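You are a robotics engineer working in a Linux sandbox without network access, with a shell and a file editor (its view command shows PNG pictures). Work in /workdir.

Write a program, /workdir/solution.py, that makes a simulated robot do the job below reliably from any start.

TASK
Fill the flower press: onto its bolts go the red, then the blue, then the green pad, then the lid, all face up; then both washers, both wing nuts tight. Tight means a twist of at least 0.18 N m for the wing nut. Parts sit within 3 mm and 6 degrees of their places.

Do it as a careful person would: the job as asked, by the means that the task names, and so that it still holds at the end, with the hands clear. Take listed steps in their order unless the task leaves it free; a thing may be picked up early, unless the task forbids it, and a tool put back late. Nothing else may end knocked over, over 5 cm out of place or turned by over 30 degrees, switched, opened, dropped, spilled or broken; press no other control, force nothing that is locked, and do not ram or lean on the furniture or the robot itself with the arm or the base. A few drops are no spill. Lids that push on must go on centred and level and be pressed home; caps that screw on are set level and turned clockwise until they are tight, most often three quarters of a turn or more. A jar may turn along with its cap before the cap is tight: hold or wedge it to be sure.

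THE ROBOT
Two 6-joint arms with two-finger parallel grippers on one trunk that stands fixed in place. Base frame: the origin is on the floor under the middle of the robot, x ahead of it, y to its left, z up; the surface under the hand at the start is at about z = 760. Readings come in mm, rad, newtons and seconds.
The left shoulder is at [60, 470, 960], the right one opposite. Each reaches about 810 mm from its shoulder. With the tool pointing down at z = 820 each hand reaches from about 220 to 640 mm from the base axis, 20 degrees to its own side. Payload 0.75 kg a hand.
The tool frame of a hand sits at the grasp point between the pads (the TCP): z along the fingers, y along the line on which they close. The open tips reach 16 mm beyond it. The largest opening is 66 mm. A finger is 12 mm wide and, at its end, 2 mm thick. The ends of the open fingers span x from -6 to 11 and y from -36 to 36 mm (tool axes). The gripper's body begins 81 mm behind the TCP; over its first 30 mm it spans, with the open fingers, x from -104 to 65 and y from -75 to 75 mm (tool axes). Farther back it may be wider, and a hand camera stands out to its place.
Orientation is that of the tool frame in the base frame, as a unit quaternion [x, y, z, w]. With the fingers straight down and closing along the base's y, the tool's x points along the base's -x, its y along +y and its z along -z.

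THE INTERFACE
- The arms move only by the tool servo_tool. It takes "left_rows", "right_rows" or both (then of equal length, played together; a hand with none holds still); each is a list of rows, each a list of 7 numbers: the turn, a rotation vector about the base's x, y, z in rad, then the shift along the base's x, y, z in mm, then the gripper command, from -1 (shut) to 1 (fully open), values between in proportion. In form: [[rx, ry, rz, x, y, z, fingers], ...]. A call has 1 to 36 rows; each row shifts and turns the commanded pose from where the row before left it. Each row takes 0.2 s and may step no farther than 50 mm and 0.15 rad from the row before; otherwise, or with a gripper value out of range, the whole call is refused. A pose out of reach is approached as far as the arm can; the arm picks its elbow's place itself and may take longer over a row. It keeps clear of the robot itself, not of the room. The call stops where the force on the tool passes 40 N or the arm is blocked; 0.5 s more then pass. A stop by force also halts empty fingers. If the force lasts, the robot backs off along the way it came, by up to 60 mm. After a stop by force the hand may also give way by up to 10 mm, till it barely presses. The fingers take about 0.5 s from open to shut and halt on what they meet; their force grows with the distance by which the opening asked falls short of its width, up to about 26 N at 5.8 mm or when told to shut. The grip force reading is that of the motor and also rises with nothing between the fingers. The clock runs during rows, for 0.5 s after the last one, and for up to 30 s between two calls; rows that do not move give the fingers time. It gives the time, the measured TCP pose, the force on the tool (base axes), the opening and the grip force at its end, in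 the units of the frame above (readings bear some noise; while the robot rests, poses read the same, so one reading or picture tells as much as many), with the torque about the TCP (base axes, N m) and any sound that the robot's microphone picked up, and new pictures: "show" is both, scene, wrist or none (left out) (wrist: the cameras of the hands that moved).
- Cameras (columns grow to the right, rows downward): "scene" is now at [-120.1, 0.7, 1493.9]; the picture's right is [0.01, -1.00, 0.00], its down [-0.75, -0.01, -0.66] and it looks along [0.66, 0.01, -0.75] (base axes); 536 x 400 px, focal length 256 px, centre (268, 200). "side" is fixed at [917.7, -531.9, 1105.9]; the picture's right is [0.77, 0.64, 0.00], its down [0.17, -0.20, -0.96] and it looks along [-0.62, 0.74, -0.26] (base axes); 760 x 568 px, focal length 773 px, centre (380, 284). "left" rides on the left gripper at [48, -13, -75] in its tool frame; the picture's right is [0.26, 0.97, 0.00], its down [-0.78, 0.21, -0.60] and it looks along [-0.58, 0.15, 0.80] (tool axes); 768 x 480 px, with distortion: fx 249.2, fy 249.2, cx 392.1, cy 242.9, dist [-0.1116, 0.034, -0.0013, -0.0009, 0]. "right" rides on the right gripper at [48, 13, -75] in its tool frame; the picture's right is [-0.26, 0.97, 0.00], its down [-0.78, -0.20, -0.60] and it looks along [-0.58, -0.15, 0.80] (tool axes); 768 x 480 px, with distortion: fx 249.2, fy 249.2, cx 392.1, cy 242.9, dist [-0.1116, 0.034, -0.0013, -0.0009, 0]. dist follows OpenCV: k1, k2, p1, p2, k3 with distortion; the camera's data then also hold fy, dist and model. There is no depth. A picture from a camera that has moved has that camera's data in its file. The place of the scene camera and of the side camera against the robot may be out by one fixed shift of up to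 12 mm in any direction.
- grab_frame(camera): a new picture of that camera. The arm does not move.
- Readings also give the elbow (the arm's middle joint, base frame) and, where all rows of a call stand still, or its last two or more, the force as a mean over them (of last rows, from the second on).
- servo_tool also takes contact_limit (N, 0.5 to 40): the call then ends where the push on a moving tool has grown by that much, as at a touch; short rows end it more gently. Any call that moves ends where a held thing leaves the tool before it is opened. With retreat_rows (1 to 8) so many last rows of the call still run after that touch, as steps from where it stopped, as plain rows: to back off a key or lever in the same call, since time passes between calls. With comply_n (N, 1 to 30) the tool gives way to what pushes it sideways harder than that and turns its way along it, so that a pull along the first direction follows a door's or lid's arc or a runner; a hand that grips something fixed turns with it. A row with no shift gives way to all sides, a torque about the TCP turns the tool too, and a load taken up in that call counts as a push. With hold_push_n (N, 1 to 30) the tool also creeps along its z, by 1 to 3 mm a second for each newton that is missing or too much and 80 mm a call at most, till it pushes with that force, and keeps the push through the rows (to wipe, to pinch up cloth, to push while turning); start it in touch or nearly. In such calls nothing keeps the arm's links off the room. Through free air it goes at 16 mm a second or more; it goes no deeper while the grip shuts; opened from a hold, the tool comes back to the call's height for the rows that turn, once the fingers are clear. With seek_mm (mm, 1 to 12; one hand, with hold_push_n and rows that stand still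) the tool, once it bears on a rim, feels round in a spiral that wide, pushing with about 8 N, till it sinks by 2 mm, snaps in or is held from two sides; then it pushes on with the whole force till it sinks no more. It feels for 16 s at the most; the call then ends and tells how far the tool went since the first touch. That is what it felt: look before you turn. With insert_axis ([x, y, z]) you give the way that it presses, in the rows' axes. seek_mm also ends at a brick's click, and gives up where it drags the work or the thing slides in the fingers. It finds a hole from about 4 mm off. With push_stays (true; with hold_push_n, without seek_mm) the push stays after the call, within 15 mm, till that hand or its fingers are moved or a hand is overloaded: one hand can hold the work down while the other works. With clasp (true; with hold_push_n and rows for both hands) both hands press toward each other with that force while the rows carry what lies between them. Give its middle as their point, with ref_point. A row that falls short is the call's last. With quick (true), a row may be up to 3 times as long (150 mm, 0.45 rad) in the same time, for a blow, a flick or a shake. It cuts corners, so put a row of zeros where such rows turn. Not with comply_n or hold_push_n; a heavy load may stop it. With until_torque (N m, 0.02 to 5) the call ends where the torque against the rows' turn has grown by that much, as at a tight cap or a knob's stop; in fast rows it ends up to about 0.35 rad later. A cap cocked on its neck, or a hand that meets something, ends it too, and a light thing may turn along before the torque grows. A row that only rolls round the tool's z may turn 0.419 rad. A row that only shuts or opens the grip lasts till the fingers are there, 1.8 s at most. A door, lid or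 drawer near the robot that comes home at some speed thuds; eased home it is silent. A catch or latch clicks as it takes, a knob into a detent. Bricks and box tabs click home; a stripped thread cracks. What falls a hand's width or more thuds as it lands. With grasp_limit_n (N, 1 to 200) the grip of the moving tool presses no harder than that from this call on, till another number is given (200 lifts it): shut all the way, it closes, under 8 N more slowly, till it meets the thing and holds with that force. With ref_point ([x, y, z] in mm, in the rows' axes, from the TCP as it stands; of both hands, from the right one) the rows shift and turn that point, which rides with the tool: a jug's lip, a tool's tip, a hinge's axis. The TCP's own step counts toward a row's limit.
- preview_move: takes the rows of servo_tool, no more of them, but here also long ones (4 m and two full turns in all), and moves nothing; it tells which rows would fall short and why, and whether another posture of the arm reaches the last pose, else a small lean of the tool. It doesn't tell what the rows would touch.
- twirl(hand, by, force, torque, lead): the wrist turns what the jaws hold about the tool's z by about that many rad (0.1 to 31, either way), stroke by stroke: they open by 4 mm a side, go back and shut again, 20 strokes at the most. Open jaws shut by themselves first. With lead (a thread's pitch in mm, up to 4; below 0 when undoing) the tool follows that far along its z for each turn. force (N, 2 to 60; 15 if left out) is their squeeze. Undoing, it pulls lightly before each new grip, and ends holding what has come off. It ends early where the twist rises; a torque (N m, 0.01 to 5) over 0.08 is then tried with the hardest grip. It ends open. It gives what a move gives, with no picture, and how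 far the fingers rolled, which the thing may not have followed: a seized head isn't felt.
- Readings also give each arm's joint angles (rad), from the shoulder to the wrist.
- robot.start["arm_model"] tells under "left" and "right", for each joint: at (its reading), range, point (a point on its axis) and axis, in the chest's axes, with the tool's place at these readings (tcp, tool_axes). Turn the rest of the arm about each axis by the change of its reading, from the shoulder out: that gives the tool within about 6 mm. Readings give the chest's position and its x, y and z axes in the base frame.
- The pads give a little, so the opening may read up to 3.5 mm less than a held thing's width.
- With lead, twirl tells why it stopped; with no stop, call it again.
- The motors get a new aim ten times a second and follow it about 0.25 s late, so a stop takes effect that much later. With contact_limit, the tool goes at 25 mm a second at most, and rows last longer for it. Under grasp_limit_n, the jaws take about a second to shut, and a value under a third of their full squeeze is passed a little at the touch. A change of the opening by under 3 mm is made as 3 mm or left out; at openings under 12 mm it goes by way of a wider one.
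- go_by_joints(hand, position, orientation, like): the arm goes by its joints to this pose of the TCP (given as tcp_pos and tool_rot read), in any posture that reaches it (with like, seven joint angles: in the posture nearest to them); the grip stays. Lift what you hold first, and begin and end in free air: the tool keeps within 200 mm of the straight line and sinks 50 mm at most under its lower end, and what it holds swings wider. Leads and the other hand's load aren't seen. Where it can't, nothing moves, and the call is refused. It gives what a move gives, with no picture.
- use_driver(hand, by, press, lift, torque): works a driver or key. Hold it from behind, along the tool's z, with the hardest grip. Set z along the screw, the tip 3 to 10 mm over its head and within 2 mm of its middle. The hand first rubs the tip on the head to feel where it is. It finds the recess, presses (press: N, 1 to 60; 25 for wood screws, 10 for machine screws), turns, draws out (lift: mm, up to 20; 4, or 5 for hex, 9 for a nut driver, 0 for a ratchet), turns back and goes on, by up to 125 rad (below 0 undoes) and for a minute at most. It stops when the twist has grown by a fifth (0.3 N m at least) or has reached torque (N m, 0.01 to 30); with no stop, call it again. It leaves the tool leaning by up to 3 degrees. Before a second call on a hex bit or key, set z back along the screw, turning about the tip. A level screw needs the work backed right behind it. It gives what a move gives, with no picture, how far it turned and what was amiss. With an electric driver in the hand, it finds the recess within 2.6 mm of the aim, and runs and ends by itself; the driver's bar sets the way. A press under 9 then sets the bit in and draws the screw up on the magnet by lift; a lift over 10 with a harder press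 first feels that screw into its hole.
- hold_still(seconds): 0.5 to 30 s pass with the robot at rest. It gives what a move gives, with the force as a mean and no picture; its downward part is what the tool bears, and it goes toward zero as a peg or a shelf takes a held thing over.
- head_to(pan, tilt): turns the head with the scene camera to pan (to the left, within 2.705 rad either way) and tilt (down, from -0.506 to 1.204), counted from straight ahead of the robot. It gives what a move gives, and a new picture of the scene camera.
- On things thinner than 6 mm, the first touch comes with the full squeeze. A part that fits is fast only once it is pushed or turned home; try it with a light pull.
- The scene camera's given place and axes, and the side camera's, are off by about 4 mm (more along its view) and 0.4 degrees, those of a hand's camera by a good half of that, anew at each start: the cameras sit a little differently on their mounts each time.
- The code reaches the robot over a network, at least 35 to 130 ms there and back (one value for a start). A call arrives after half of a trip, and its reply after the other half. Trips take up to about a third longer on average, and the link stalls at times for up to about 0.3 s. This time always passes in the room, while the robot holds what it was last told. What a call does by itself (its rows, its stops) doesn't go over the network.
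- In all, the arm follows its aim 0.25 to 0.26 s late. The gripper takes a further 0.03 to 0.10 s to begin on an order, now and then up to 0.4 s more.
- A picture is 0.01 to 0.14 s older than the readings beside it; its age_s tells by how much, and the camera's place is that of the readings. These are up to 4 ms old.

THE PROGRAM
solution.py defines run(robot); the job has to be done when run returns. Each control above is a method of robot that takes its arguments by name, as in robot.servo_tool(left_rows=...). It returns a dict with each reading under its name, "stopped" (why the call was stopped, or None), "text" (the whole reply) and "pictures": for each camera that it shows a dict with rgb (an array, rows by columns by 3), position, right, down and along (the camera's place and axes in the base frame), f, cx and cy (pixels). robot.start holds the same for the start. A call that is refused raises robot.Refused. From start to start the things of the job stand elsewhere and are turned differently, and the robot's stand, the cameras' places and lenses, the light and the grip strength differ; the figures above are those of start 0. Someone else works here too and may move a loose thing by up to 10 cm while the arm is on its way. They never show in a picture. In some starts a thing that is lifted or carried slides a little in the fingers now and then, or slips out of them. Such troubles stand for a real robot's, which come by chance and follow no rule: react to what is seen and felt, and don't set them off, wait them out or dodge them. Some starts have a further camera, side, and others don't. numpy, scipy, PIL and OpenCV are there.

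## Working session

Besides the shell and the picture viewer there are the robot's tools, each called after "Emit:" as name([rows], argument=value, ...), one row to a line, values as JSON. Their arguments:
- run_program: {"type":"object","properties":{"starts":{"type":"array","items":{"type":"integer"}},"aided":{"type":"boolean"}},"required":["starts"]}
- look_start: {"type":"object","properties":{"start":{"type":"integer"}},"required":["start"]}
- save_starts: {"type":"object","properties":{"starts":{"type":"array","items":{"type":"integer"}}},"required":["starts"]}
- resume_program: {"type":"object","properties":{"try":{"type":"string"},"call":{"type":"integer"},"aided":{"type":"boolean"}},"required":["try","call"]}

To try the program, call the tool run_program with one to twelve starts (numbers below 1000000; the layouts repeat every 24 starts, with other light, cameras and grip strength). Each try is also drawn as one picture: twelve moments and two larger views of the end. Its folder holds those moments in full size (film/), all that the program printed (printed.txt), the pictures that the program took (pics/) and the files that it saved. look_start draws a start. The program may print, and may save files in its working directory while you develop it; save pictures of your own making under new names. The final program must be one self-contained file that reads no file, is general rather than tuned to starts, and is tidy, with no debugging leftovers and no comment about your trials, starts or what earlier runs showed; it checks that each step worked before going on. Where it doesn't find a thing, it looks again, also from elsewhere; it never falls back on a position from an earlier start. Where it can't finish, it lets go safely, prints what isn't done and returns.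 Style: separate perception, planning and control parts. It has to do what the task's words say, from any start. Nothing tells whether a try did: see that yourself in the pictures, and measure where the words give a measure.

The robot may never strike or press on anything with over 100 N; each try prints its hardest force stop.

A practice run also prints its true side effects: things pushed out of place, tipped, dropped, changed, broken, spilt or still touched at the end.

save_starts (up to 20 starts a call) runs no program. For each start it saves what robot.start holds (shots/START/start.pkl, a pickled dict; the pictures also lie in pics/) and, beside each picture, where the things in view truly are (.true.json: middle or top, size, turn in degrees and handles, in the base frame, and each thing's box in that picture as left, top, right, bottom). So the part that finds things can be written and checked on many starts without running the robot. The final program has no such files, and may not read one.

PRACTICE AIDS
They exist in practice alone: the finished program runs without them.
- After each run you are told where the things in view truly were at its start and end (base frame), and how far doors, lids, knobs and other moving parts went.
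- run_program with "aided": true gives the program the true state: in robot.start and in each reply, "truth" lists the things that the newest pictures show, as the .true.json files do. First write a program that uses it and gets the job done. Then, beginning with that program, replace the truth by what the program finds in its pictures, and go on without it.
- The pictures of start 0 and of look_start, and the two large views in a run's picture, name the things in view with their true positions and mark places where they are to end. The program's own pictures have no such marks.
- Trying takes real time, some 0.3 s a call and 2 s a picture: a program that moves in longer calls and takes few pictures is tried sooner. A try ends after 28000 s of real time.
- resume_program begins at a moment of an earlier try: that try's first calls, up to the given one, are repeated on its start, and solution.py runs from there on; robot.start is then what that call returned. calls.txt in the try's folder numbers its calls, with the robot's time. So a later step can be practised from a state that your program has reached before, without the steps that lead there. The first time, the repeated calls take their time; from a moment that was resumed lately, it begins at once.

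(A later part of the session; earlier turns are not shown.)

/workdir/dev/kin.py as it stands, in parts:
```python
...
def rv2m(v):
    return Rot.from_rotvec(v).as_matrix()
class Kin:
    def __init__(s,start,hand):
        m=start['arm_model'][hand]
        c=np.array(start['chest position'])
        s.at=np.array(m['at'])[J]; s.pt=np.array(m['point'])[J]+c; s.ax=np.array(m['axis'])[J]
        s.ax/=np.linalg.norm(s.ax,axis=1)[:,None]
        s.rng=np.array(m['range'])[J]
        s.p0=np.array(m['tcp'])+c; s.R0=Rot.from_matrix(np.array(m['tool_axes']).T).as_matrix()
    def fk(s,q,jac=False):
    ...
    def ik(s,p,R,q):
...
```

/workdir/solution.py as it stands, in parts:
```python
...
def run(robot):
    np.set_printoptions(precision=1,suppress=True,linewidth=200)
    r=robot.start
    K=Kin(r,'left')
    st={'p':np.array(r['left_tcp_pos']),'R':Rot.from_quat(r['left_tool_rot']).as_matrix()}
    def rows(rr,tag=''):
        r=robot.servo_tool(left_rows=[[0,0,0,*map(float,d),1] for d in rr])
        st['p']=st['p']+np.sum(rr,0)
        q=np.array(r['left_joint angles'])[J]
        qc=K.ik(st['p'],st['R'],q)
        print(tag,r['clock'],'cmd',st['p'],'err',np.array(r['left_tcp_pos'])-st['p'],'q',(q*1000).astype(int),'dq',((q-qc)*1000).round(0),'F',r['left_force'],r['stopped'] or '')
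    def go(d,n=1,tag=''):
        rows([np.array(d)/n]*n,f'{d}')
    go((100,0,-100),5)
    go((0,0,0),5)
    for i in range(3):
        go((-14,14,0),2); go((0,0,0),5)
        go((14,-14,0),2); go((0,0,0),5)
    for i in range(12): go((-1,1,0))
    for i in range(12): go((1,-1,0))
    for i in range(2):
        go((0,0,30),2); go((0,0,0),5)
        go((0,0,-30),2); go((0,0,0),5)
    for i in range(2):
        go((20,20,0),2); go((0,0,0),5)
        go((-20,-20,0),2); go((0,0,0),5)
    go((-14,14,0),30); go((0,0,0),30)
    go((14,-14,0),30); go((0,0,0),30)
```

```bash
cd /workdir; sed 's/cmd \[[^]]*\]//; s/  */ /g' runs/004_start0/printed.txt | head -43
```

```text
(100, 0, -100) 1.6 err [-4.3 2.8 2.2] q [ 735 492 1244 2 1421 733] dq [ 1. -18. 23. 3. 1. -0.] F [-3.0, 3.0, -0.3] 
(0, 0, 0) 3.3 err [-3.7 2.5 2. ] q [ 733 496 1241 2 1419 733] dq [ -1. -14. 20. 3. -1. -0.] F [-2.7, 2.4, 0.0] 
(-14, 14, 0) 4.3 err [ -1.9 0.6 -13.5] q [ 731 463 1347 2 1372 730] dq [-1. 25. 7. 3. -2. -1.] F [3.4, -3.8, 0.1] 
(0, 0, 0) 6.0 err [ -2.1 1. -13.5] q [ 731 463 1349 2 1370 730] dq [-1. 25. 9. 3. -4. -1.] F [2.8, -4.1, -1.1] 
(14, -14, 0) 7.0 err [-2.5 3.1 2.1] q [ 731 490 1250 2 1407 730] dq [ -3. -20. 29. 3. -13. -3.] F [-3.8, 3.4, -0.1] 
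(0, 0, 0) 8.6 err [-2.2 2.8 2.2] q [ 731 490 1246 3 1408 730] dq [ -3. -20. 25. 4. -12. -3.] F [-3.1, 2.9, -1.0] 
(-14, 14, 0) 9.7 err [ -1.4 0.5 -13. ] q [ 731 464 1342 3 1375 730] dq [-1. 26. 2. 4. 1. -1.] F [3.8, -3.5, 0.8] 
(0, 0, 0) 11.3 err [ -2. 1.3 -12.9] q [ 731 461 1347 3 1374 730] dq [-1. 23. 7. 4. 0. -1.] F [3.3, -3.1, 0.0] 
(14, -14, 0) 12.4 err [-1.7 2.8 1.6] q [ 730 492 1246 3 1408 730] dq [ -4. -18. 25. 4. -12. -3.] F [-3.9, 3.3, -0.7] 
(0, 0, 0) 14.0 err [-1.3 2.4 1.8] q [ 730 496 1241 3 1410 730] dq [ -4. -14. 20. 4. -10. -3.] F [-3.2, 2.8, 0.4] 
(-14, 14, 0) 15.0 err [ -1.4 0.8 -12.8] q [ 731 464 1344 3 1375 730] dq [-1. 26. 4. 4. 1. -1.] F [3.9, -4.0, -0.6] 
(0, 0, 0) 16.7 err [ -1.7 1.2 -12.9] q [ 731 463 1347 3 1374 730] dq [-1. 25. 7. 4. 0. -1.] F [2.6, -2.7, -0.5] 
(14, -14, 0) 17.7 err [-1.7 2.7 2.1] q [ 730 492 1244 3 1410 730] dq [ -4. -18. 23. 4. -10. -3.] F [-2.9, 4.2, -1.5] 
(0, 0, 0) 19.4 err [-1.4 2.4 2.2] q [ 730 494 1243 3 1412 730] dq [ -4. -16. 22. 4. -8. -3.] F [-3.3, 2.3, -0.2] 
(-1, 1, 0) 20.2 err [-0.3 1.3 2.3] q [ 730 494 1241 3 1412 730] dq [ -4. -11. 11. 4. -5. -3.] F [-1.9, 2.4, -0.4] 
(-1, 1, 0) 21.1 err [0.6 0.3 2.2] q [ 730 494 1241 3 1412 730] dq [-4. -6. 2. 4. -1. -3.] F [0.8, -0.8, 0.1] 
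(-1, 1, 0) 21.9 err [-0.2 0.9 -0.9] q [ 730 494 1251 3 1410 730] dq [-4. -0. 3. 4. 0. -3.] F [2.0, -1.5, 0.4] 
(-1, 1, 0) 22.7 err [-0.3 0.8 -2.8] q [ 730 494 1258 3 1407 730] dq [-3. 5. 2. 4. 1. -3.] F [2.6, -1.4, 1.1] 
(-1, 1, 0) 23.6 err [-0.9 1.5 -6.7] q [ 731 494 1272 3 1401 730] dq [-2. 10. 7. 4. -2. -3.] F [2.2, -2.4, 0.5] 
(-1, 1, 0) 24.5 err [ -1.5 1.8 -10.3] q [ 731 494 1285 3 1396 730] dq [-2. 15. 11. 4. -4. -3.] F [2.7, -3.3, -0.1] 
(-1, 1, 0) 25.4 err [ -0.5 1.6 -11.8] q [ 731 494 1290 0 1391 730] dq [-2. 20. 8. 1. -5. -2.] F [2.9, -3.6, 1.0] 
(-1, 1, 0) 26.2 err [ -1.2 1.8 -14. ] q [ 731 492 1300 0 1388 730] dq [-2. 23. 10. 1. -5. -2.] F [4.6, -4.4, 0.2] 
(-1, 1, 0) 27.1 err [ -1.5 2. -13.9] q [ 731 485 1311 0 1384 730] dq [-2. 22. 12. 1. -6. -2.] F [4.0, -2.9, 0.0] 
(-1, 1, 0) 27.9 err [ -1.3 1.4 -13.6] q [ 731 482 1316 0 1382 730] dq [-2. 24. 9. 1. -4. -2.] F [3.9, -3.6, -0.1] 
(-1, 1, 0) 28.7 err [ -1.2 1.3 -12.5] q [ 731 475 1323 0 1381 730] dq [-1. 22. 8. 1. -2. -2.] F [4.3, -3.2, 0.0] 
(-1, 1, 0) 29.6 err [ -1.1 1.2 -13.3] q [ 731 471 1332 0 1375 730] dq [-1. 23. 9. 1. -5. -2.] F [3.9, -4.3, -0.8] 
(1, -1, 0) 30.4 err [ -2.4 2.4 -13.3] q [ 731 471 1333 0 1375 730] dq [-1. 18. 18. 1. -8. -2.] F [1.7, -2.0, -0.7] 
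(1, -1, 0) 31.4 err [ -2.3 2.3 -11.2] q [ 731 469 1326 0 1375 730] dq [ -2. 11. 19. 1. -11. -2.] F [-0.2, -0.7, -0.2] 
(1, -1, 0) 32.2 err [ -2.4 2.9 -10. ] q [ 731 469 1323 0 1375 730] dq [ -2. 6. 24. 1. -15. -2.] F [-0.7, 1.0, -0.9] 
(1, -1, 0) 33.0 err [-2.4 2.2 -6.9] q [ 731 469 1314 0 1379 730] dq [ -2. 0. 24. 1. -14. -2.] F [-1.1, 2.0, -0.9] 
(1, -1, 0) 33.9 err [-2.1 2.6 -5.2] q [ 731 469 1307 0 1382 730] dq [ -2. -5. 25. 1. -14. -2.] F [-2.6, 2.5, -1.7] 
(1, -1, 0) 34.7 err [-2.3 2.8 -3. ] q [ 731 469 1300 0 1386 730] dq [ -2. -10. 26. 1. -14. -3.] F [-2.7, 2.0, -0.9] 
(1, -1, 0) 35.6 err [-1.9 2.4 -0.3] q [ 731 469 1290 0 1388 730] dq [ -2. -15. 25. 1. -15. -3.] F [-3.0, 1.5, -0.7] 
(1, -1, 0) 36.4 err [-1.9 2.6 1.9] q [ 731 469 1283 0 1391 730] dq [ -2. -20. 27. 1. -15. -3.] F [-3.2, 3.2, -0.3] 
(1, -1, 0) 37.3 err [-2.1 2.6 2.7] q [ 731 473 1274 0 1396 730] dq [ -3. -21. 26. 1. -14. -3.] F [-3.2, 3.0, -1.0] 
(1, -1, 0) 38.1 err [-1.8 2.5 2.6] q [ 731 480 1264 0 1398 730] dq [ -3. -20. 25. 1. -15. -3.] F [-3.8, 2.9, -1.0] 
(1, -1, 0) 38.9 err [-1.7 2.6 2.4] q [ 731 485 1257 0 1401 730] dq [ -3. -20. 27. 1. -16. -3.] F [-3.7, 2.7, -0.1] 
(1, -1, 0) 39.8 err [-1.7 2.6 2.3] q [ 731 490 1246 0 1405 730] dq [ -3. -20. 25. 1. -15. -3.] F [-3.4, 2.7, -0.4] 
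(0, 0, 30) 40.9 err [-1.3 2. -5.2] q [ 731 490 1171 0 1494 731] dq [ -3. -7. 28. 1. -18. -2.] F [-2.6, 3.6, -0.8] 
(0, 0, 0) 42.5 err [-1.5 1.8 -4.4] q [ 733 490 1168 0 1496 731] dq [ -1. -7. 25. 1. -16. -2.] F [-2.4, 2.3, -2.2] 
(0, 0, -30) 43.5 err [-1.1 1.7 5.7] q [ 733 492 1232 0 1417 731] dq [ -1. -18. 11. 1. -3. -2.] F [0.0, -0.6, 1.9] 
(0, 0, 0) 45.2 err [-1.1 1.6 4.8] q [ 733 492 1236 0 1415 731] dq [ -1. -18. 15. 1. -5. -2.] F [0.4, -0.1, 1.5] 
(0, 0, 30) 46.2 err [-1.1 1.6 -4.2] q [ 733 492 1166 0 1496 731] dq [ -1. -5. 23. 1. -16. -2.] F [-3.4, 2.1, -1.3] 
```

```bash
cd /workdir; cat > dev/logwrap.py <<'E'

import pickle as _pk, cv2 as _cv
class _Log:
    def __init__(s, robot):
        s._r=robot; s.Refused=robot.Refused; s.start=robot.start; s._f=open('log.pkl','wb'); s.n=0; s.truth=robot.start.get('truth')
        s._put('start',{},robot.start)
    def _put(s,name,kw,r):
        d=dict(r); d.pop('text',None)
        if 'truth' in r: s.truth=r['truth']
        d['pictures']={c:{**{k:v for k,v in p.items() if k!='rgb'},'png':_cv.imencode('.png',p['rgb'],[_cv.IMWRITE_PNG_COMPRESSION,1])[1]} for c,p in r.get('pictures',{}).items()}
        _pk.dump((name,kw,d),s._f); s._f.flush(); s.n+=1
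    def __getattr__(s,name):
        f=getattr(s._r,name)
        def g(**kw):
            r=f(**kw); s._put(name,kw,r); return r
        return g
E
cat > dev/rl.py <<'E'
import pickle,cv2,numpy as np,glob
def load(run,rgb=True):
    p=glob.glob(f'/workdir/runs/{run}*/log.pkl')[0]
    out=[]
    with open(p,'rb') as f:
        while True:
            try: out.append(pickle.load(f))
            except Exception: break
    if rgb:
        for n,kw,d in out:
            for p in d['pictures'].values(): dec(p)
    return out
def dec(p):
    if 'rgb' not in p: p['rgb']=cv2.imdecode(p['png'],1)
    return p
def save(name,rgb): cv2.imwrite('/workdir/viz/'+name,np.ascontiguousarray(rgb[...,::-1]))
def tile(ims,n):
    h=max(i.shape[0] for i in ims);w=max(i.shape[1] for i in ims)
    o=np.zeros((h*((len(ims)+n-1)//n),w*n,3),np.uint8)
    for k,i in enumerate(ims): o[k//n*h:k//n*h+i.shape[0],k%n*w:k%n*w+i.shape[1]]=i
    return o
E
cat dev/kin.py dev/logwrap.py > solution.py; cat >> solution.py <<'E'
def tool(az,tilt,roll=0):
    # fingers lean by tilt toward azimuth az; camera on the near (lower) side
    return rv2m([0,0,np.radians(az)])@rv2m([0,-np.radians(tilt),0])@np.diag([-1.,1,-1])@rv2m([0,0,np.radians(roll)])
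class A:
    def __init__(s,robot,h):
        s.r=robot;s.h=h;s.K=Kin(robot.start,h);s.q=s.K.at.copy();s.g=1
    def to(s,p,R,show=True):
        p=np.array(p,float)
        p0,R0=s.K.fk(s.q); rv=Rot.from_matrix(R@R0.T).as_rotvec()
        q=s.q.copy()
        for f in np.linspace(0,1,12)[1:]:
            q=s.K.ik(p0+(p-p0)*f,rv2m(rv*f)@R0,q)
        p1,R1=s.K.fk(q)
        if np.linalg.norm(p1-p)>1 or (q<s.K.rng[:,0]).any() or (q>s.K.rng[:,1]).any():
            print('unreachable',p,q);return
        n=int(max(np.linalg.norm(p-p0)/20,np.linalg.norm(rv)/0.1))+1
        rows=[[*map(float,rv/n),*map(float,(p-p0)/n),s.g]]*n+[[0]*6+[s.g]]*2
        for i in range(0,len(rows),36):
            r=s.r.servo_tool(**{s.h+'_rows':rows[i:i+36]},**({'show':'wrist'} if show and i+36>=len(rows) else {}))
        s.q=q
        qm=np.array(r[s.h+'_joint angles'])[J]
        print(s.r.n-1,s.h,p,'q',q.round(2),'dq',((qm-q)*1000).round(0),'fkerr',(s.K.fk(qm)[0]-r[s.h+'_tcp_pos']).round(1),r['stopped'] or '')
def run(robot):
    robot=_Log(robot)
    np.set_printoptions(suppress=True,linewidth=200)
    L=A(robot,'left');R=A(robot,'right')
    R.to((300,-300,1000),tool(30,0))
    L.to((380,150,920),tool(-30,0))
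    L.to((380,150,920),tool(-30,-25))
    L.to((420,180,860),tool(-90,0))
    L.to((420,180,860),tool(0,0))
    L.to((420,180,860),tool(60,0))
    L.to((420,180,860),tool(-45,30))
    L.to((480,140,900),tool(-45,0))
    L.to((496,153,880),tool(-90,0))
    L.to((496,153,880),tool(-135,0))
    L.to((496,153,880),tool(-170,0))
    L.to((496,153,880),tool(-90,30))
    L.to((496,100,880),tool(-60,30))
    L.to((496,153,880),tool(-45,45))
    L.to((511,223,880),tool(-90,0))
    L.to((511,223,815),tool(-90,0))
    L.to((600,225,860),tool(-30,30))
    L.to((616,220,810),tool(-30,30))
    L.to((616,220,810),tool(-70,30))
    L.to((616,220,810),tool(20,30))
    L.to((616,220,820),tool(-30,20,-90))
    L.to((616,220,820),tool(-30,20,-160))
    L.to((616,220,820),tool(-30,20,0),False)
    L.to((616,220,820),tool(-30,20,90))
    L.to((560,220,900),tool(-30,20))
    for g in (0.5,0,-0.5,-1):
        L.g=g; L.to((560,220,900),tool(-30,20),False);L.to((560,220,900),tool(-30,20))
    L.g=1
    L.to((300,300,1000),tool(-30,0))
    R.to((380,-100,920),tool(30,0))
    R.to((380,-100,920),tool(30,-20))
    R.to((380,-50,860),tool(90,0))
    R.to((380,-50,860),tool(0,0))
    R.to((380,-50,860),tool(50,30))
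    R.to((470,-30,880),tool(60,30))
    R.to((470,-30,880),tool(70,55))
    R.to((445,-202,880),tool(30,0))
    for az in (30,90,150,30,-30,-90):
        R.to((445,-202,810),tool(az,0))
    R.to((445,-202,810),tool(-90,-30))
    R.to((445,-202,810),tool(20,30))
    R.to((445,-202,810),tool(110,30))
    R.to((445,-202,810),tool(110,-30))
    R.to((400,-280,900),tool(0,0))
    for g in (0.5,0,-0.5,-1):
        R.g=g; R.to((400,-280,900),tool(0,0),False);R.to((400,-280,900),tool(0,0))
E
```

```text
(no output)
```

Emit:
run_program(starts=[0], aided=true)

```text
start 0: the program ran to its end; ended at 171 s after 61 calls; force stops 0; side effects: none; picture: runs/005_start0/film.png
truly, at the start (base frame, mm): flower press base middle [499.0, 78.0, 794.0], turned -88.0 degrees; poppy pad middle [334.0, -28.0, 777.0], turned -92.0 degrees; cornflower pad middle [419.0, 183.0, 777.0], turned -92.0 degrees; blotter pad middle [341.0, 186.0, 777.0], turned -92.0 degrees; flower press lid middle [412.0, -31.0, 779.0], turned -92.0 degrees; thick washer middle [511.0, 203.0, 763.0], turned 162.0 degrees; thick washer middle [487.0, -73.0, 763.0], turned 23.0 degrees; wing nut middle [626.0, 215.0, 766.0], turned 102.0 degrees; wing nut middle [445.0, -202.0, 766.0], turned 110.0 degrees; drying board middle [377.0, 77.0, 766.0], turned -92.0 degrees
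truly, at the end (base frame, mm): flower press base middle [499.0, 78.0, 794.0], turned -88.0 degrees; poppy pad middle [334.0, -28.0, 777.0], turned -92.0 degrees; cornflower pad middle [419.0, 183.0, 777.0], turned -92.0 degrees; blotter pad middle [341.0, 186.0, 777.0], turned -92.0 degrees; flower press lid middle [412.0, -31.0, 779.0], turned -92.0 degrees; thick washer middle [511.0, 203.0, 763.0], turned 162.0 degrees; thick washer middle [487.0, -73.0, 763.0], turned 23.0 degrees; wing nut middle [626.0, 215.0, 766.0], turned 102.0 degrees; wing nut middle [445.0, -202.0, 766.0], turned 110.0 degrees; drying board middle [377.0, 77.0, 766.0], turned -92.0 degrees; round brush middle [614.0, -525.0, 775.0], turned 90.0 degrees; sketchbook cover middle [749.0, -290.0, 762.0], turned to 180.0 degrees (shut 0.0, open 180.0); sketchbook middle [752.0, -515.0, 769.0], turned -89.0 degrees; painted page middle [752.0, -519.0, 769.0], turned to -0.0 degrees (shut 0.0, open 180.0)
truly, parts that move: sketchbook cover turns from 0 (shut) to 180 (open) degrees: 180 at the start, 180 to 180 on the way, 180 at the end; painted page turns from 0 (shut) to 180 (open) degrees: -0 at the start, -0 to -0 on the way, -0 at the end
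rr [ 0.  -0.  -0.2] 
42 right [ 445. -202.  880.] q [ 0.61  0.49  1.49 -0.    1.17  0.08] dq [ -4. -14.  19.  17.  -6. -17.] fkerr [0.1 0.6 0.4] 
43 right [ 445. -202.  810.] q [ 0.61  0.6   1.55 -0.    0.99  0.08] dq [ -6. -16.   7.  17.   3. -17.] fkerr [-0.1 -0.1  0. ] 
44 right [ 445. -202.  810.] q [ 0.61  0.6   1.55 -0.    0.99 -0.96] dq [ -8.  -3.  -1.  24.  25. -16.] fkerr [-0.4  0.  -0.3] 
45 right [ 445. -202.  810.] q [ 0.61  0.6   1.55 -0.    0.99 -2.01] dq [ -6.   2. -12.  10.  45.  -5.] fkerr [-0.2  0.2  0. ] 
46 right [ 445. -202.  810.] q [ 0.61  0.6   1.55 -0.    0.99  0.08] dq [ -8.   3.  10.  16.  -1. -17.] fkerr [ 0.2  0.  -0.2] 
47 right [ 445. -202.  810.] q [0.61 0.6  1.55 0.   0.99 1.13] dq [ -2.   1.  21.  -1. -14.  -6.] fkerr [-0.1  0.7  0.3] 
48 right [ 445. -202.  810.] q [0.61 0.6  1.55 0.   0.99 2.18] dq [  7.   1.  17. -24.   2.  13.] fkerr [-0.1 -0.3 -0. ] 
49 right [ 445. -202.  810.] q [0.41 0.53 1.8  0.75 0.74 1.43] dq [ 13.  16.   6. -35.  -9.  42.] fkerr [-0.6  0.1 -0.4] 
50 right [ 445. -202.  810.] q [ 0.68  0.42  2.01 -0.65  0.27  0.92] dq [ -9.  15.  13.  35. -12. -41.] fkerr [-0.4 -0.1 -0.1] 
51 right [ 445. -202.  810.] q [ 0.39  0.61  1.64  0.65  0.97 -1.92] dq [-2. -1. -4. -3. 35.  6.] fkerr [ 0.1  0.2 -0.4] 
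52 right [ 445. -202.  810.] q [ 0.8   0.75  1.37 -0.49  1.3  -0.92] dq [-10.  -6.  -2.  27.  17. -27.] fkerr [-0.2  0.7  0.1] 
53 right [ 400. -280.  900.] q [0.51 0.22 1.83 0.   1.09 0.51] dq [ -5.  17.   0.   7.   6. -18.] fkerr [-0.4 -0.6 -0.7] 
54 right [ 400. -280.  900.] q [0.51 0.22 1.83 0.   1.09 0.51] dq [ -6.  14.   3.  12.  -0. -18.] fkerr [-0.1  0.1 -0.1] 
55 right [ 400. -280.  900.] q [0.51 0.22 1.83 0.   1.09 0.51] dq [ -6.  14.   3.  12.  -0. -18.] fkerr [ 0.1  0.2 -0.1] 
56 right [ 400. -280.  900.] q [0.51 0.22 1.83 0.   1.09 0.51] dq [ -6.  14.   5.  12.  -0. -18.] fkerr [-0.4 -0.  -0.7] 
57 right [ 400. -280.  900.] q [0.51 0.22 1.83 0.   1.09 0.51] dq [ -6.  12.   5.  12.  -0. -18.] fkerr [-0.2  0.1 -0. ] 
58 right [ 400. -280.  900.] q [0.51 0.22 1.83 0.   1.09 0.51] dq [ -6.  12.   5.  12.  -1. -18.] fkerr [ 0.1  0.3 -0.1] 
59 right [ 400. -280.  900.] q [0.51 0.22 1.83 0.   1.09 0.51] dq [ -6.  12.   7.  12.  -1. -18.] fkerr [-0.4 -0.  -0.8] 
60 right [ 400. -280.  900.] q [0.51 0.22 1.83 0.   1.09 0.51] dq [ -6.  10.   7.  12.  -1. -18.] fkerr [-0.3 -0.  -0.2] 
61 right [ 400. -280.  900.] q [0.51 0.22 1.83 0.   1.09 0.51] dq [ -6.  10.   7.  12.  -1. -18.] fkerr [-0.5  0.2 -0.4]
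```

```bash
cd /workdir; sed 's/  */ /g' runs/005_start0/printed.txt | head -25; cat > /tmp/v.py <<'E'
import sys; sys.path.insert(0,'/workdir/dev')
from rl import *
L=load('005')
def proj(p,X):
    R=np.array([p['right'],p['down'],p['along']])
    Y=(np.array(X,float)-p['position'])@R.T
    K=np.array([[p['f'],0,p['cx']],[0,p['fy'],p['cy']],[0,0,1]])
    return cv2.projectPoints(Y,np.zeros(3),np.zeros(3),K,np.array(p['dist']))[0][:,0],Y[:,2]
ims=[]
for i in (2,5,9,13):
    d=L[i][2]; p=list(d['pictures'].values())[0]; im=p['rgb'].copy()
    for t in d['truth']:
        if 'size' not in t: continue
        a=np.radians(t['yaw']);u=np.array([np.cos(a),np.sin(a),0]);v=np.array([-np.sin(a),np.cos(a),0])
        c=np.array([*t['centre'][:2],t['foot_top_z'][1] if 'base' not in t['name'] else 772])
        X=[c+u*t['size'][0]/2*x+v*t['size'][1]/2*y for x,y in((1,1),(1,-1),(-1,-1),(-1,1))]
        uv,z=proj(p,X)
        if z.min()>20 and np.abs(uv).max()<2000: cv2.polylines(im,[uv.astype(np.int32)],True,(255,0,255))
    cv2.putText(im,str(i),(5,25),0,0.9,(255,255,0),2)
    ims.append(im)
save('a.png',tile(ims,2))
E
python3 /tmp/v.py
```

```text
1 right [ 300. -300. 1000.] q [ 0.62 -0.19 1.98 -0. 1.35 0.09] dq [ -9. 13. -13. 14. 20. -12.] fkerr [ 0.1 -0.3 -0.1] 
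2 left [380. 150. 920.] q [0.79 0.39 1.51 0. 1.25 0.26] dq [ -5. -13. 0. 16. 7. -10.] fkerr [-0.3 -0. -0.6] 
3 left [380. 150. 920.] q [0.74 0.7 1.04 0.1 1.83 0.22] dq [ -3. -18. 24. 7. -12. 0.] fkerr [0.1 0.4 0.2] 
4 left [420. 180. 860.] q [ 0.68 0.5 1.55 -0. 1.1 -0.89] dq [ -8. 32. -7. 22. 27. -20.] fkerr [-0.1 0.7 -0.8] 
5 left [420. 180. 860.] q [0.68 0.5 1.55 0. 1.1 0.68] dq [ -4. 16. 15. 6. -4. -16.] fkerr [ 0. -0.4 0.1] 
6 left [420. 180. 860.] q [0.68 0.49 1.55 0. 1.1 1.72] dq [ 3. 15. 16. -13. -5. 6.] fkerr [-0.2 0.2 -0.5] 
7 left [420. 180. 860.] q [ 0.65 0.28 2.02 0.21 0.33 -0.32] dq [ -7. 17. 2. 50. 22. -56.] fkerr [ 0.2 0.5 -0.1] 
8 left [480. 140. 900.] q [ 0.67 0.7 1.04 -0. 1.4 -0.12] dq [-12. -14. 19. 21. -2. -13.] fkerr [ 0.5 0.7 -0.1] 
9 left [496. 153. 880.] q [ 0.63 0.74 1.04 -0. 1.36 -0.94] dq [ -4. 5. -16. 18. 35. -6.] fkerr [0.4 0.3 0.2] 
10 left [496. 153. 880.] q [ 0.63 0.74 1.04 -0. 1.36 -1.73] dq [ -4. 13. -33. 11. 52. 4.] fkerr [ 0.1 -0.1 0.7] 
11 left [496. 153. 880.] q [ 0.63 0.74 1.04 -0. 1.36 -2.34] dq [ -2. 15. -31. -1. 51. 5.] fkerr [-0.2 -0.2 -0.3] 
12 left [496. 153. 880.] q [ 0.46 0.58 1.42 0.57 0.97 -1.4 ] dq [ -3. 42. -18. 3. 41. -6.] fkerr [-0.2 -0. 0.3] 
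13 left [496. 100. 880.] q [ 0.63 0.56 1.46 0.33 0.66 -0.63] dq [-13. 32. 3. 36. 25. -41.] fkerr [ 0.4 0.7 -0.5] 
14 left [496. 153. 880.] q [ 0.57 0.39 1.87 0.98 0.18 -1.13] dq [ -5. 26. 3. 25. 26. -33.] fkerr [-0.4 0.3 -0.7] 
15 left [511. 223. 880.] q [ 0.5 0.64 1.22 -0. 1.28 -1.07] dq [-11. 3. -10. 18. 31. -9.] fkerr [-0.4 0.6 -0.4] 
16 left [511. 223. 815.] q [ 0.5 0.73 1.29 -0. 1.12 -1.07] dq [-11. -4. -13. 18. 37. -12.] fkerr [-0.2 0.5 -0.8] 
17 left [600. 225. 860.] q [ 0.41 0.63 1.4 0.1 0.59 -0.19] dq [ -6. 31. 10. 40. 3. -42.] fkerr [-0.3 -0.6 -0.2] 
18 left [616. 220. 810.] q [ 0.4 0.77 1.33 0.12 0.53 -0.21] dq [ -5. -15. 27. 42. 4. -46.] fkerr [ 0. -0.4 0.4] 
19 left [616. 220. 810.] q [ 0.29 0.89 1.1 0.54 0.9 -1.21] dq [ -7. -5. 11. 14. 17. -10.] fkerr [0.4 0.7 0.2] 
20 left [616. 220. 810.] q [ 0.55 0.88 1.11 -0.53 0.88 1.19] dq [ -5. -23. 48. -9. -27. 4.] fkerr [ 0.1 0.4 -0.5] 
21 left [616. 220. 820.] q [0.41 0.84 1.11 0.05 0.85 1.43] dq [ 5. 20. 23. -20. -11. 7.] fkerr [-0.1 0.4 -1. ] 
22 left [616. 220. 820.] q [0.41 0.84 1.11 0.05 0.85 2.65] dq [ 5. 18. 2. -29. 25. 16.] fkerr [0. 0.1 0. ] 
23 left [616. 220. 820.] q [ 0.41 0.84 1.11 0.05 0.85 -0.14] dq [ -7. 14. 26. 22. -5. -16.] fkerr [0.4 0.4 0.1] 
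24 left [616. 220. 820.] q [ 0.41 0.84 1.11 0.05 0.85 -1.71] dq [ -7. 14. -19. 16. 49. -17.] fkerr [-0.3 -0.2 -0.3] 
25 left [560. 220. 900.] q [ 0.46 0.55 1.35 0.03 0.89 -0.08] dq [-13. 33. 2. 28. 3. -33.] fkerr [ 0.3 -0.2 0.4] 
```

View /workdir/viz/a.png

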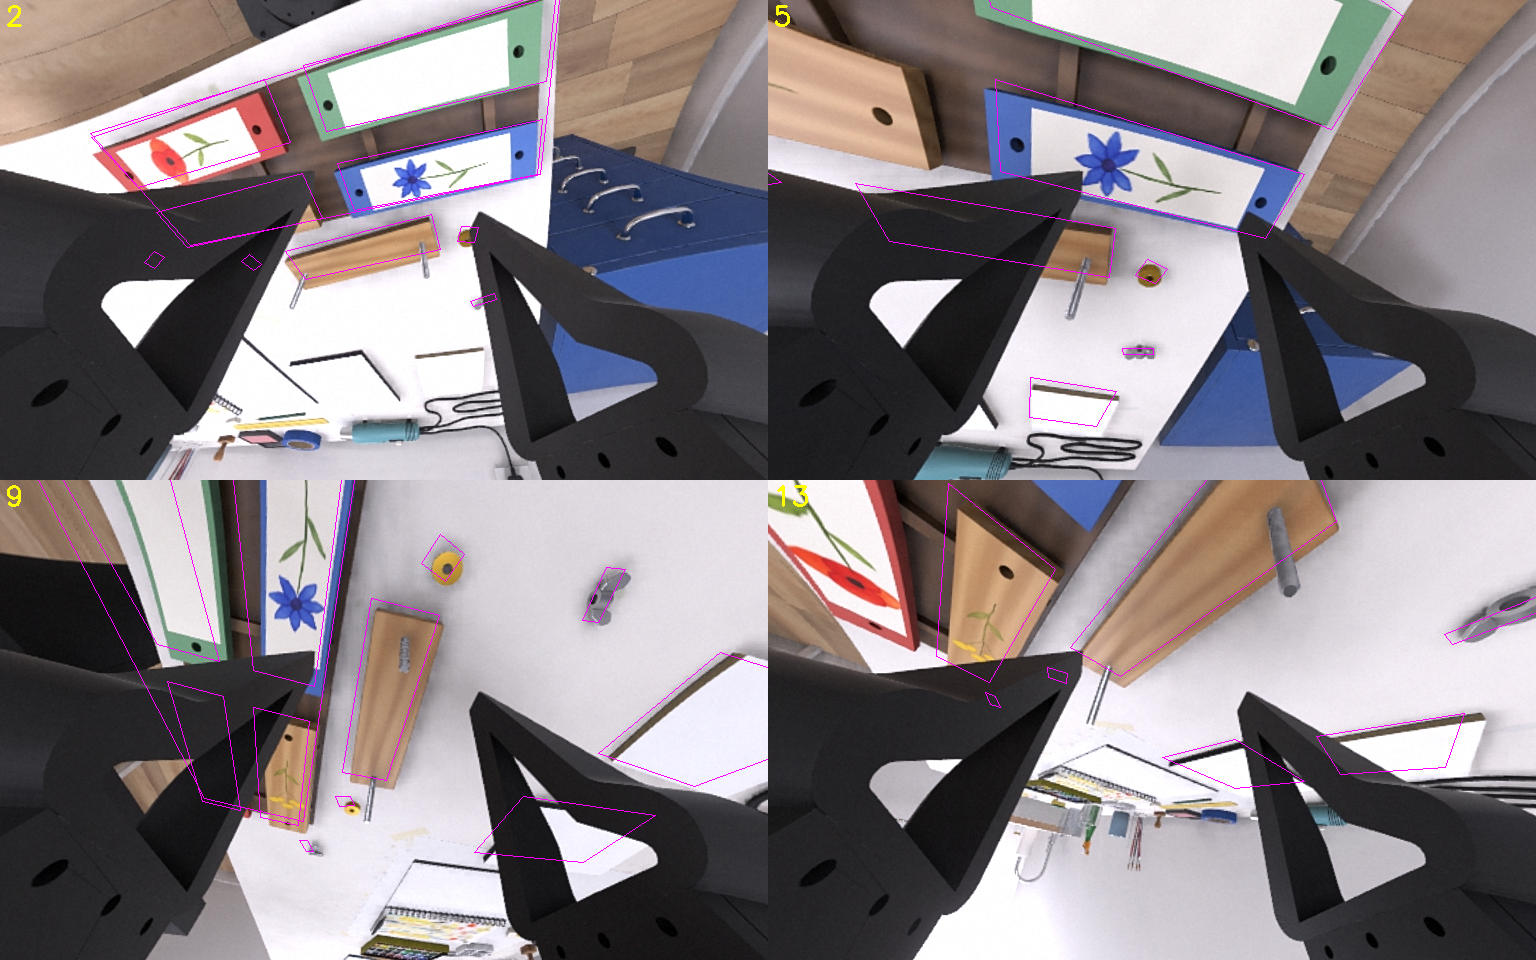

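```bash
cd /workdir; cat > /tmp/v2.py <<'E'
import sys; sys.path.insert(0,'/workdir/dev')
from rl import *
L=load('005')
def proj(p,X):
    R=np.array([p['right'],p['down'],p['along']])
    Y=(np.array(X,float)-p['position'])@R.T
    K=np.array([[p['f'],0,p['cx']],[0,p['fy'],p['cy']],[0,0,1]])
    return cv2.projectPoints(Y,np.zeros(3),np.zeros(3),K,np.array(p['dist']))[0][:,0],Y[:,2]
ims=[]
for i,X in [(16,(511,203,765)),(12,(496,153,810))]+[(k,(626,215,766)) for k in (18,19,20,21)]+[(k,(445,-202,766)) for k in (43,44,45,47,49,51)]:
    d=L[i][2]; p=list(d['pictures'].values())[0]
    uv=proj(p,[X])[0][0]+[3,5]
    im=cv2.getRectSubPix(p['rgb'],(130,130),tuple(map(float,np.round(uv)+.5)))
    im=cv2.resize(im,None,fx=3,fy=3,interpolation=cv2.INTER_CUBIC)
    cv2.putText(im,str(i),(5,25),0,0.9,(255,0,0),2)
    ims.append(im)
save('a.png',tile(ims,4))
save('b.png',tile([list(L[i][2]['pictures'].values())[0]['rgb'] for i in (27,29,31,33)],2))
print([L[i][2]['left_opening'] for i in (27,29,31,33)])
E
python3 /tmp/v2.py
```

```text
[49.9, 33.1, 17.1, 0.0]
```

View /workdir/viz/a.png

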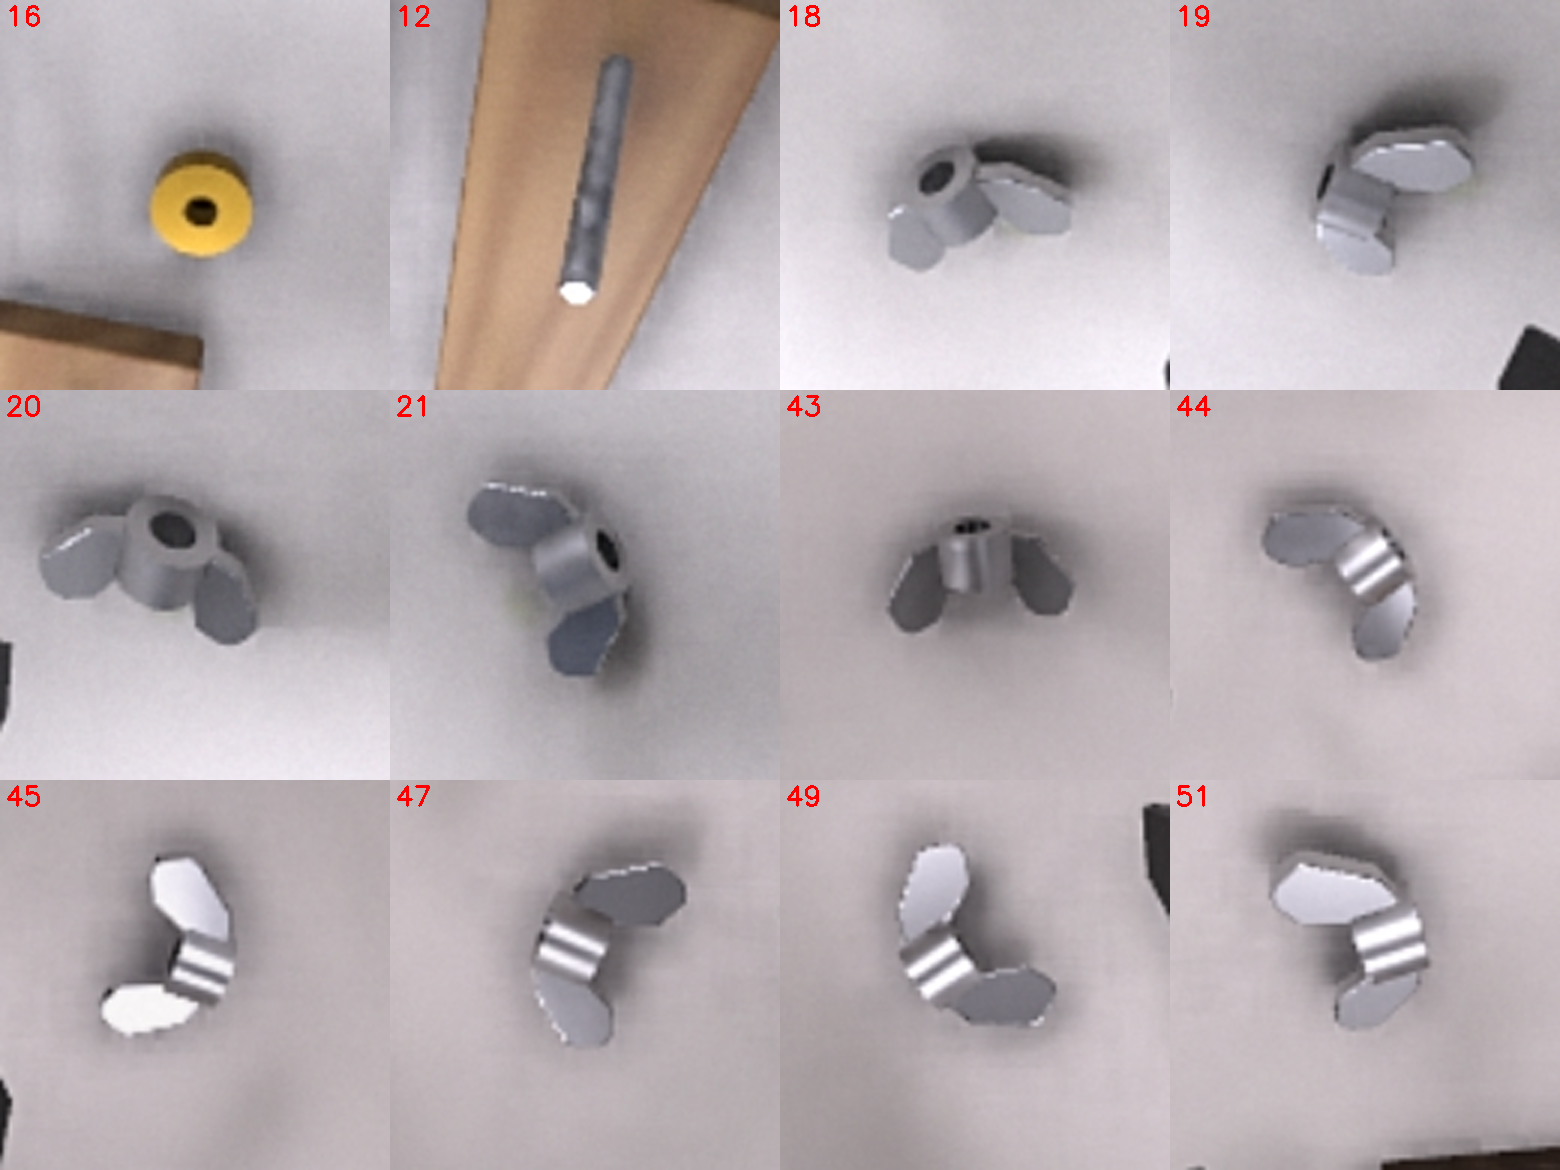

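View /workdir/viz/b.png

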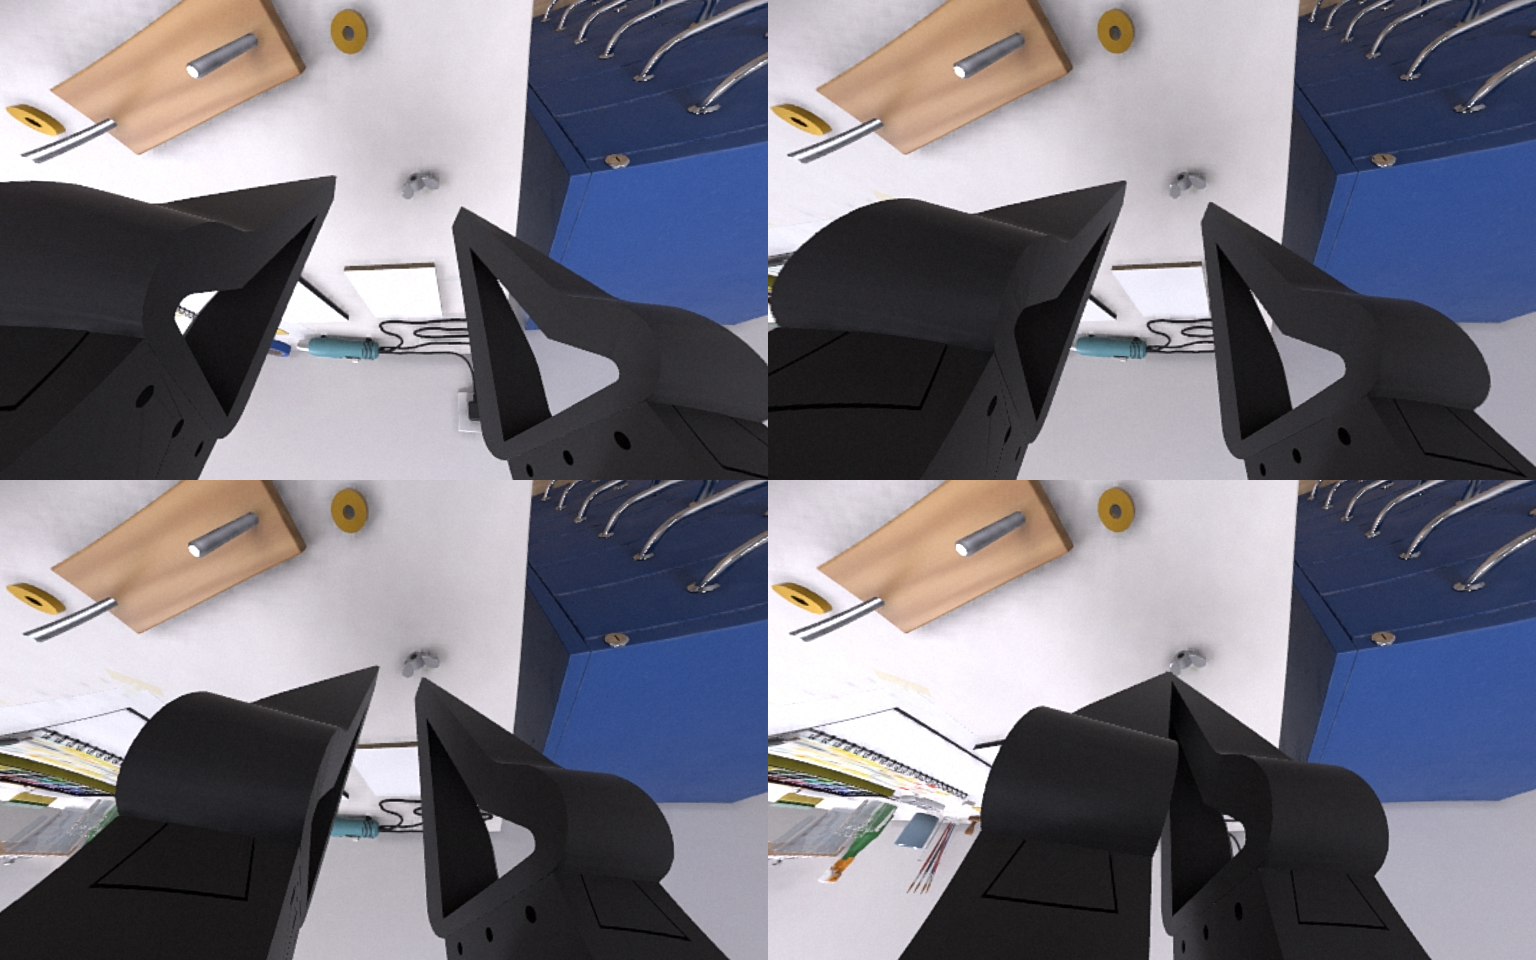

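```bash
cd /workdir; cat > /tmp/v3.py <<'E'
import sys; sys.path.insert(0,'/workdir/dev')
from rl import *
ims=[]
for s in range(24):
    d=pickle.load(open(f'shots/{s}/start.pkl','rb'))
    p=d['pictures']['scene']; l=d['pictures']['left']; r=d['pictures']['right']
    if s<8: print(s,p['position'],p['f'],l['f'],l['cx'],l['cy'],l['dist'],r['f'],r['cx'],d['chest position'],d['left_tcp_pos'],d['right_tcp_pos'])
    im=cv2.resize(p['rgb'][130:270,170:400],None,fx=1.7,fy=1.7,interpolation=cv2.INTER_CUBIC)
    cv2.putText(im,str(s),(5,25),0,0.8,(255,255,0),2)
    ims.append(im)
save('a.png',tile(ims,4))
E
python3 /tmp/v3.py
```

```text
0 [-1.2010e+02  7.0000e-01  1.4939e+03] 256.5 249.2 392.1 242.9 [-0.1116  0.034  -0.0013 -0.0009  0.    ] 249.2 392.1 [-0.1, 0.1, 959.8] [325.9, 140.4, 1044.7] [327.9, -134.8, 1034.4]
1 [-141.3    6.1 1471.8] 210.6 249.2 392.1 242.9 [-0.1116  0.034  -0.0013 -0.0009  0.    ] 249.2 392.1 [0.1, 0.1, 959.9] [330.2, 127.8, 1020.8] [274.3, -94.9, 1056.2]
2 [-135.5   13.6 1477.6] 240.2 249.2 392.1 242.9 [-0.1116  0.034  -0.0013 -0.0009  0.    ] 249.2 392.1 [-0.2, 0.1, 960.2] [322.1, 146.7, 1003.5] [312.9, -166.7, 1084.7]
3 [-139.6   25.  1476.8] 206.9 249.2 392.1 242.9 [-0.1116  0.034  -0.0013 -0.0009  0.    ] 249.2 392.1 [0.1, 0.1, 959.9] [379.1, 248.4, 1040.0] [332.8, -122.0, 1038.8]
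4 [-126.8   39.9 1498. ] 208.5 249.2 392.1 242.9 [-0.1116  0.034  -0.0013 -0.0009  0.    ] 249.2 392.1 [0.0, -0.1, 960.1] [363.6, 207.5, 1017.9] [342.4, -87.4, 977.5]
5 [-116.2    9.4 1500.6] 275.9 249.2 392.1 242.9 [-0.1116  0.034  -0.0013 -0.0009  0.    ] 249.2 392.1 [-0.0, 0.0, 959.9] [389.5, 152.7, 977.5] [371.4, -192.5, 1032.0]
6 [-116.6    2.2 1499.4] 200.2 249.2 392.1 242.9 [-0.1116  0.034  -0.0013 -0.0009  0.    ] 249.2 392.1 [-0.1, 0.2, 960.2] [317.2, 157.6, 1028.9] [260.3, -127.5, 1078.3]
7 [-132.1   16.8 1481.5] 247.9 249.2 392.1 242.9 [-0.1116  0.034  -0.0013 -0.0009  0.    ] 249.2 392.1 [-0.1, -0.0, 960.0] [377.9, 178.9, 1003.3] [312.9, -165.0, 1073.9]
```

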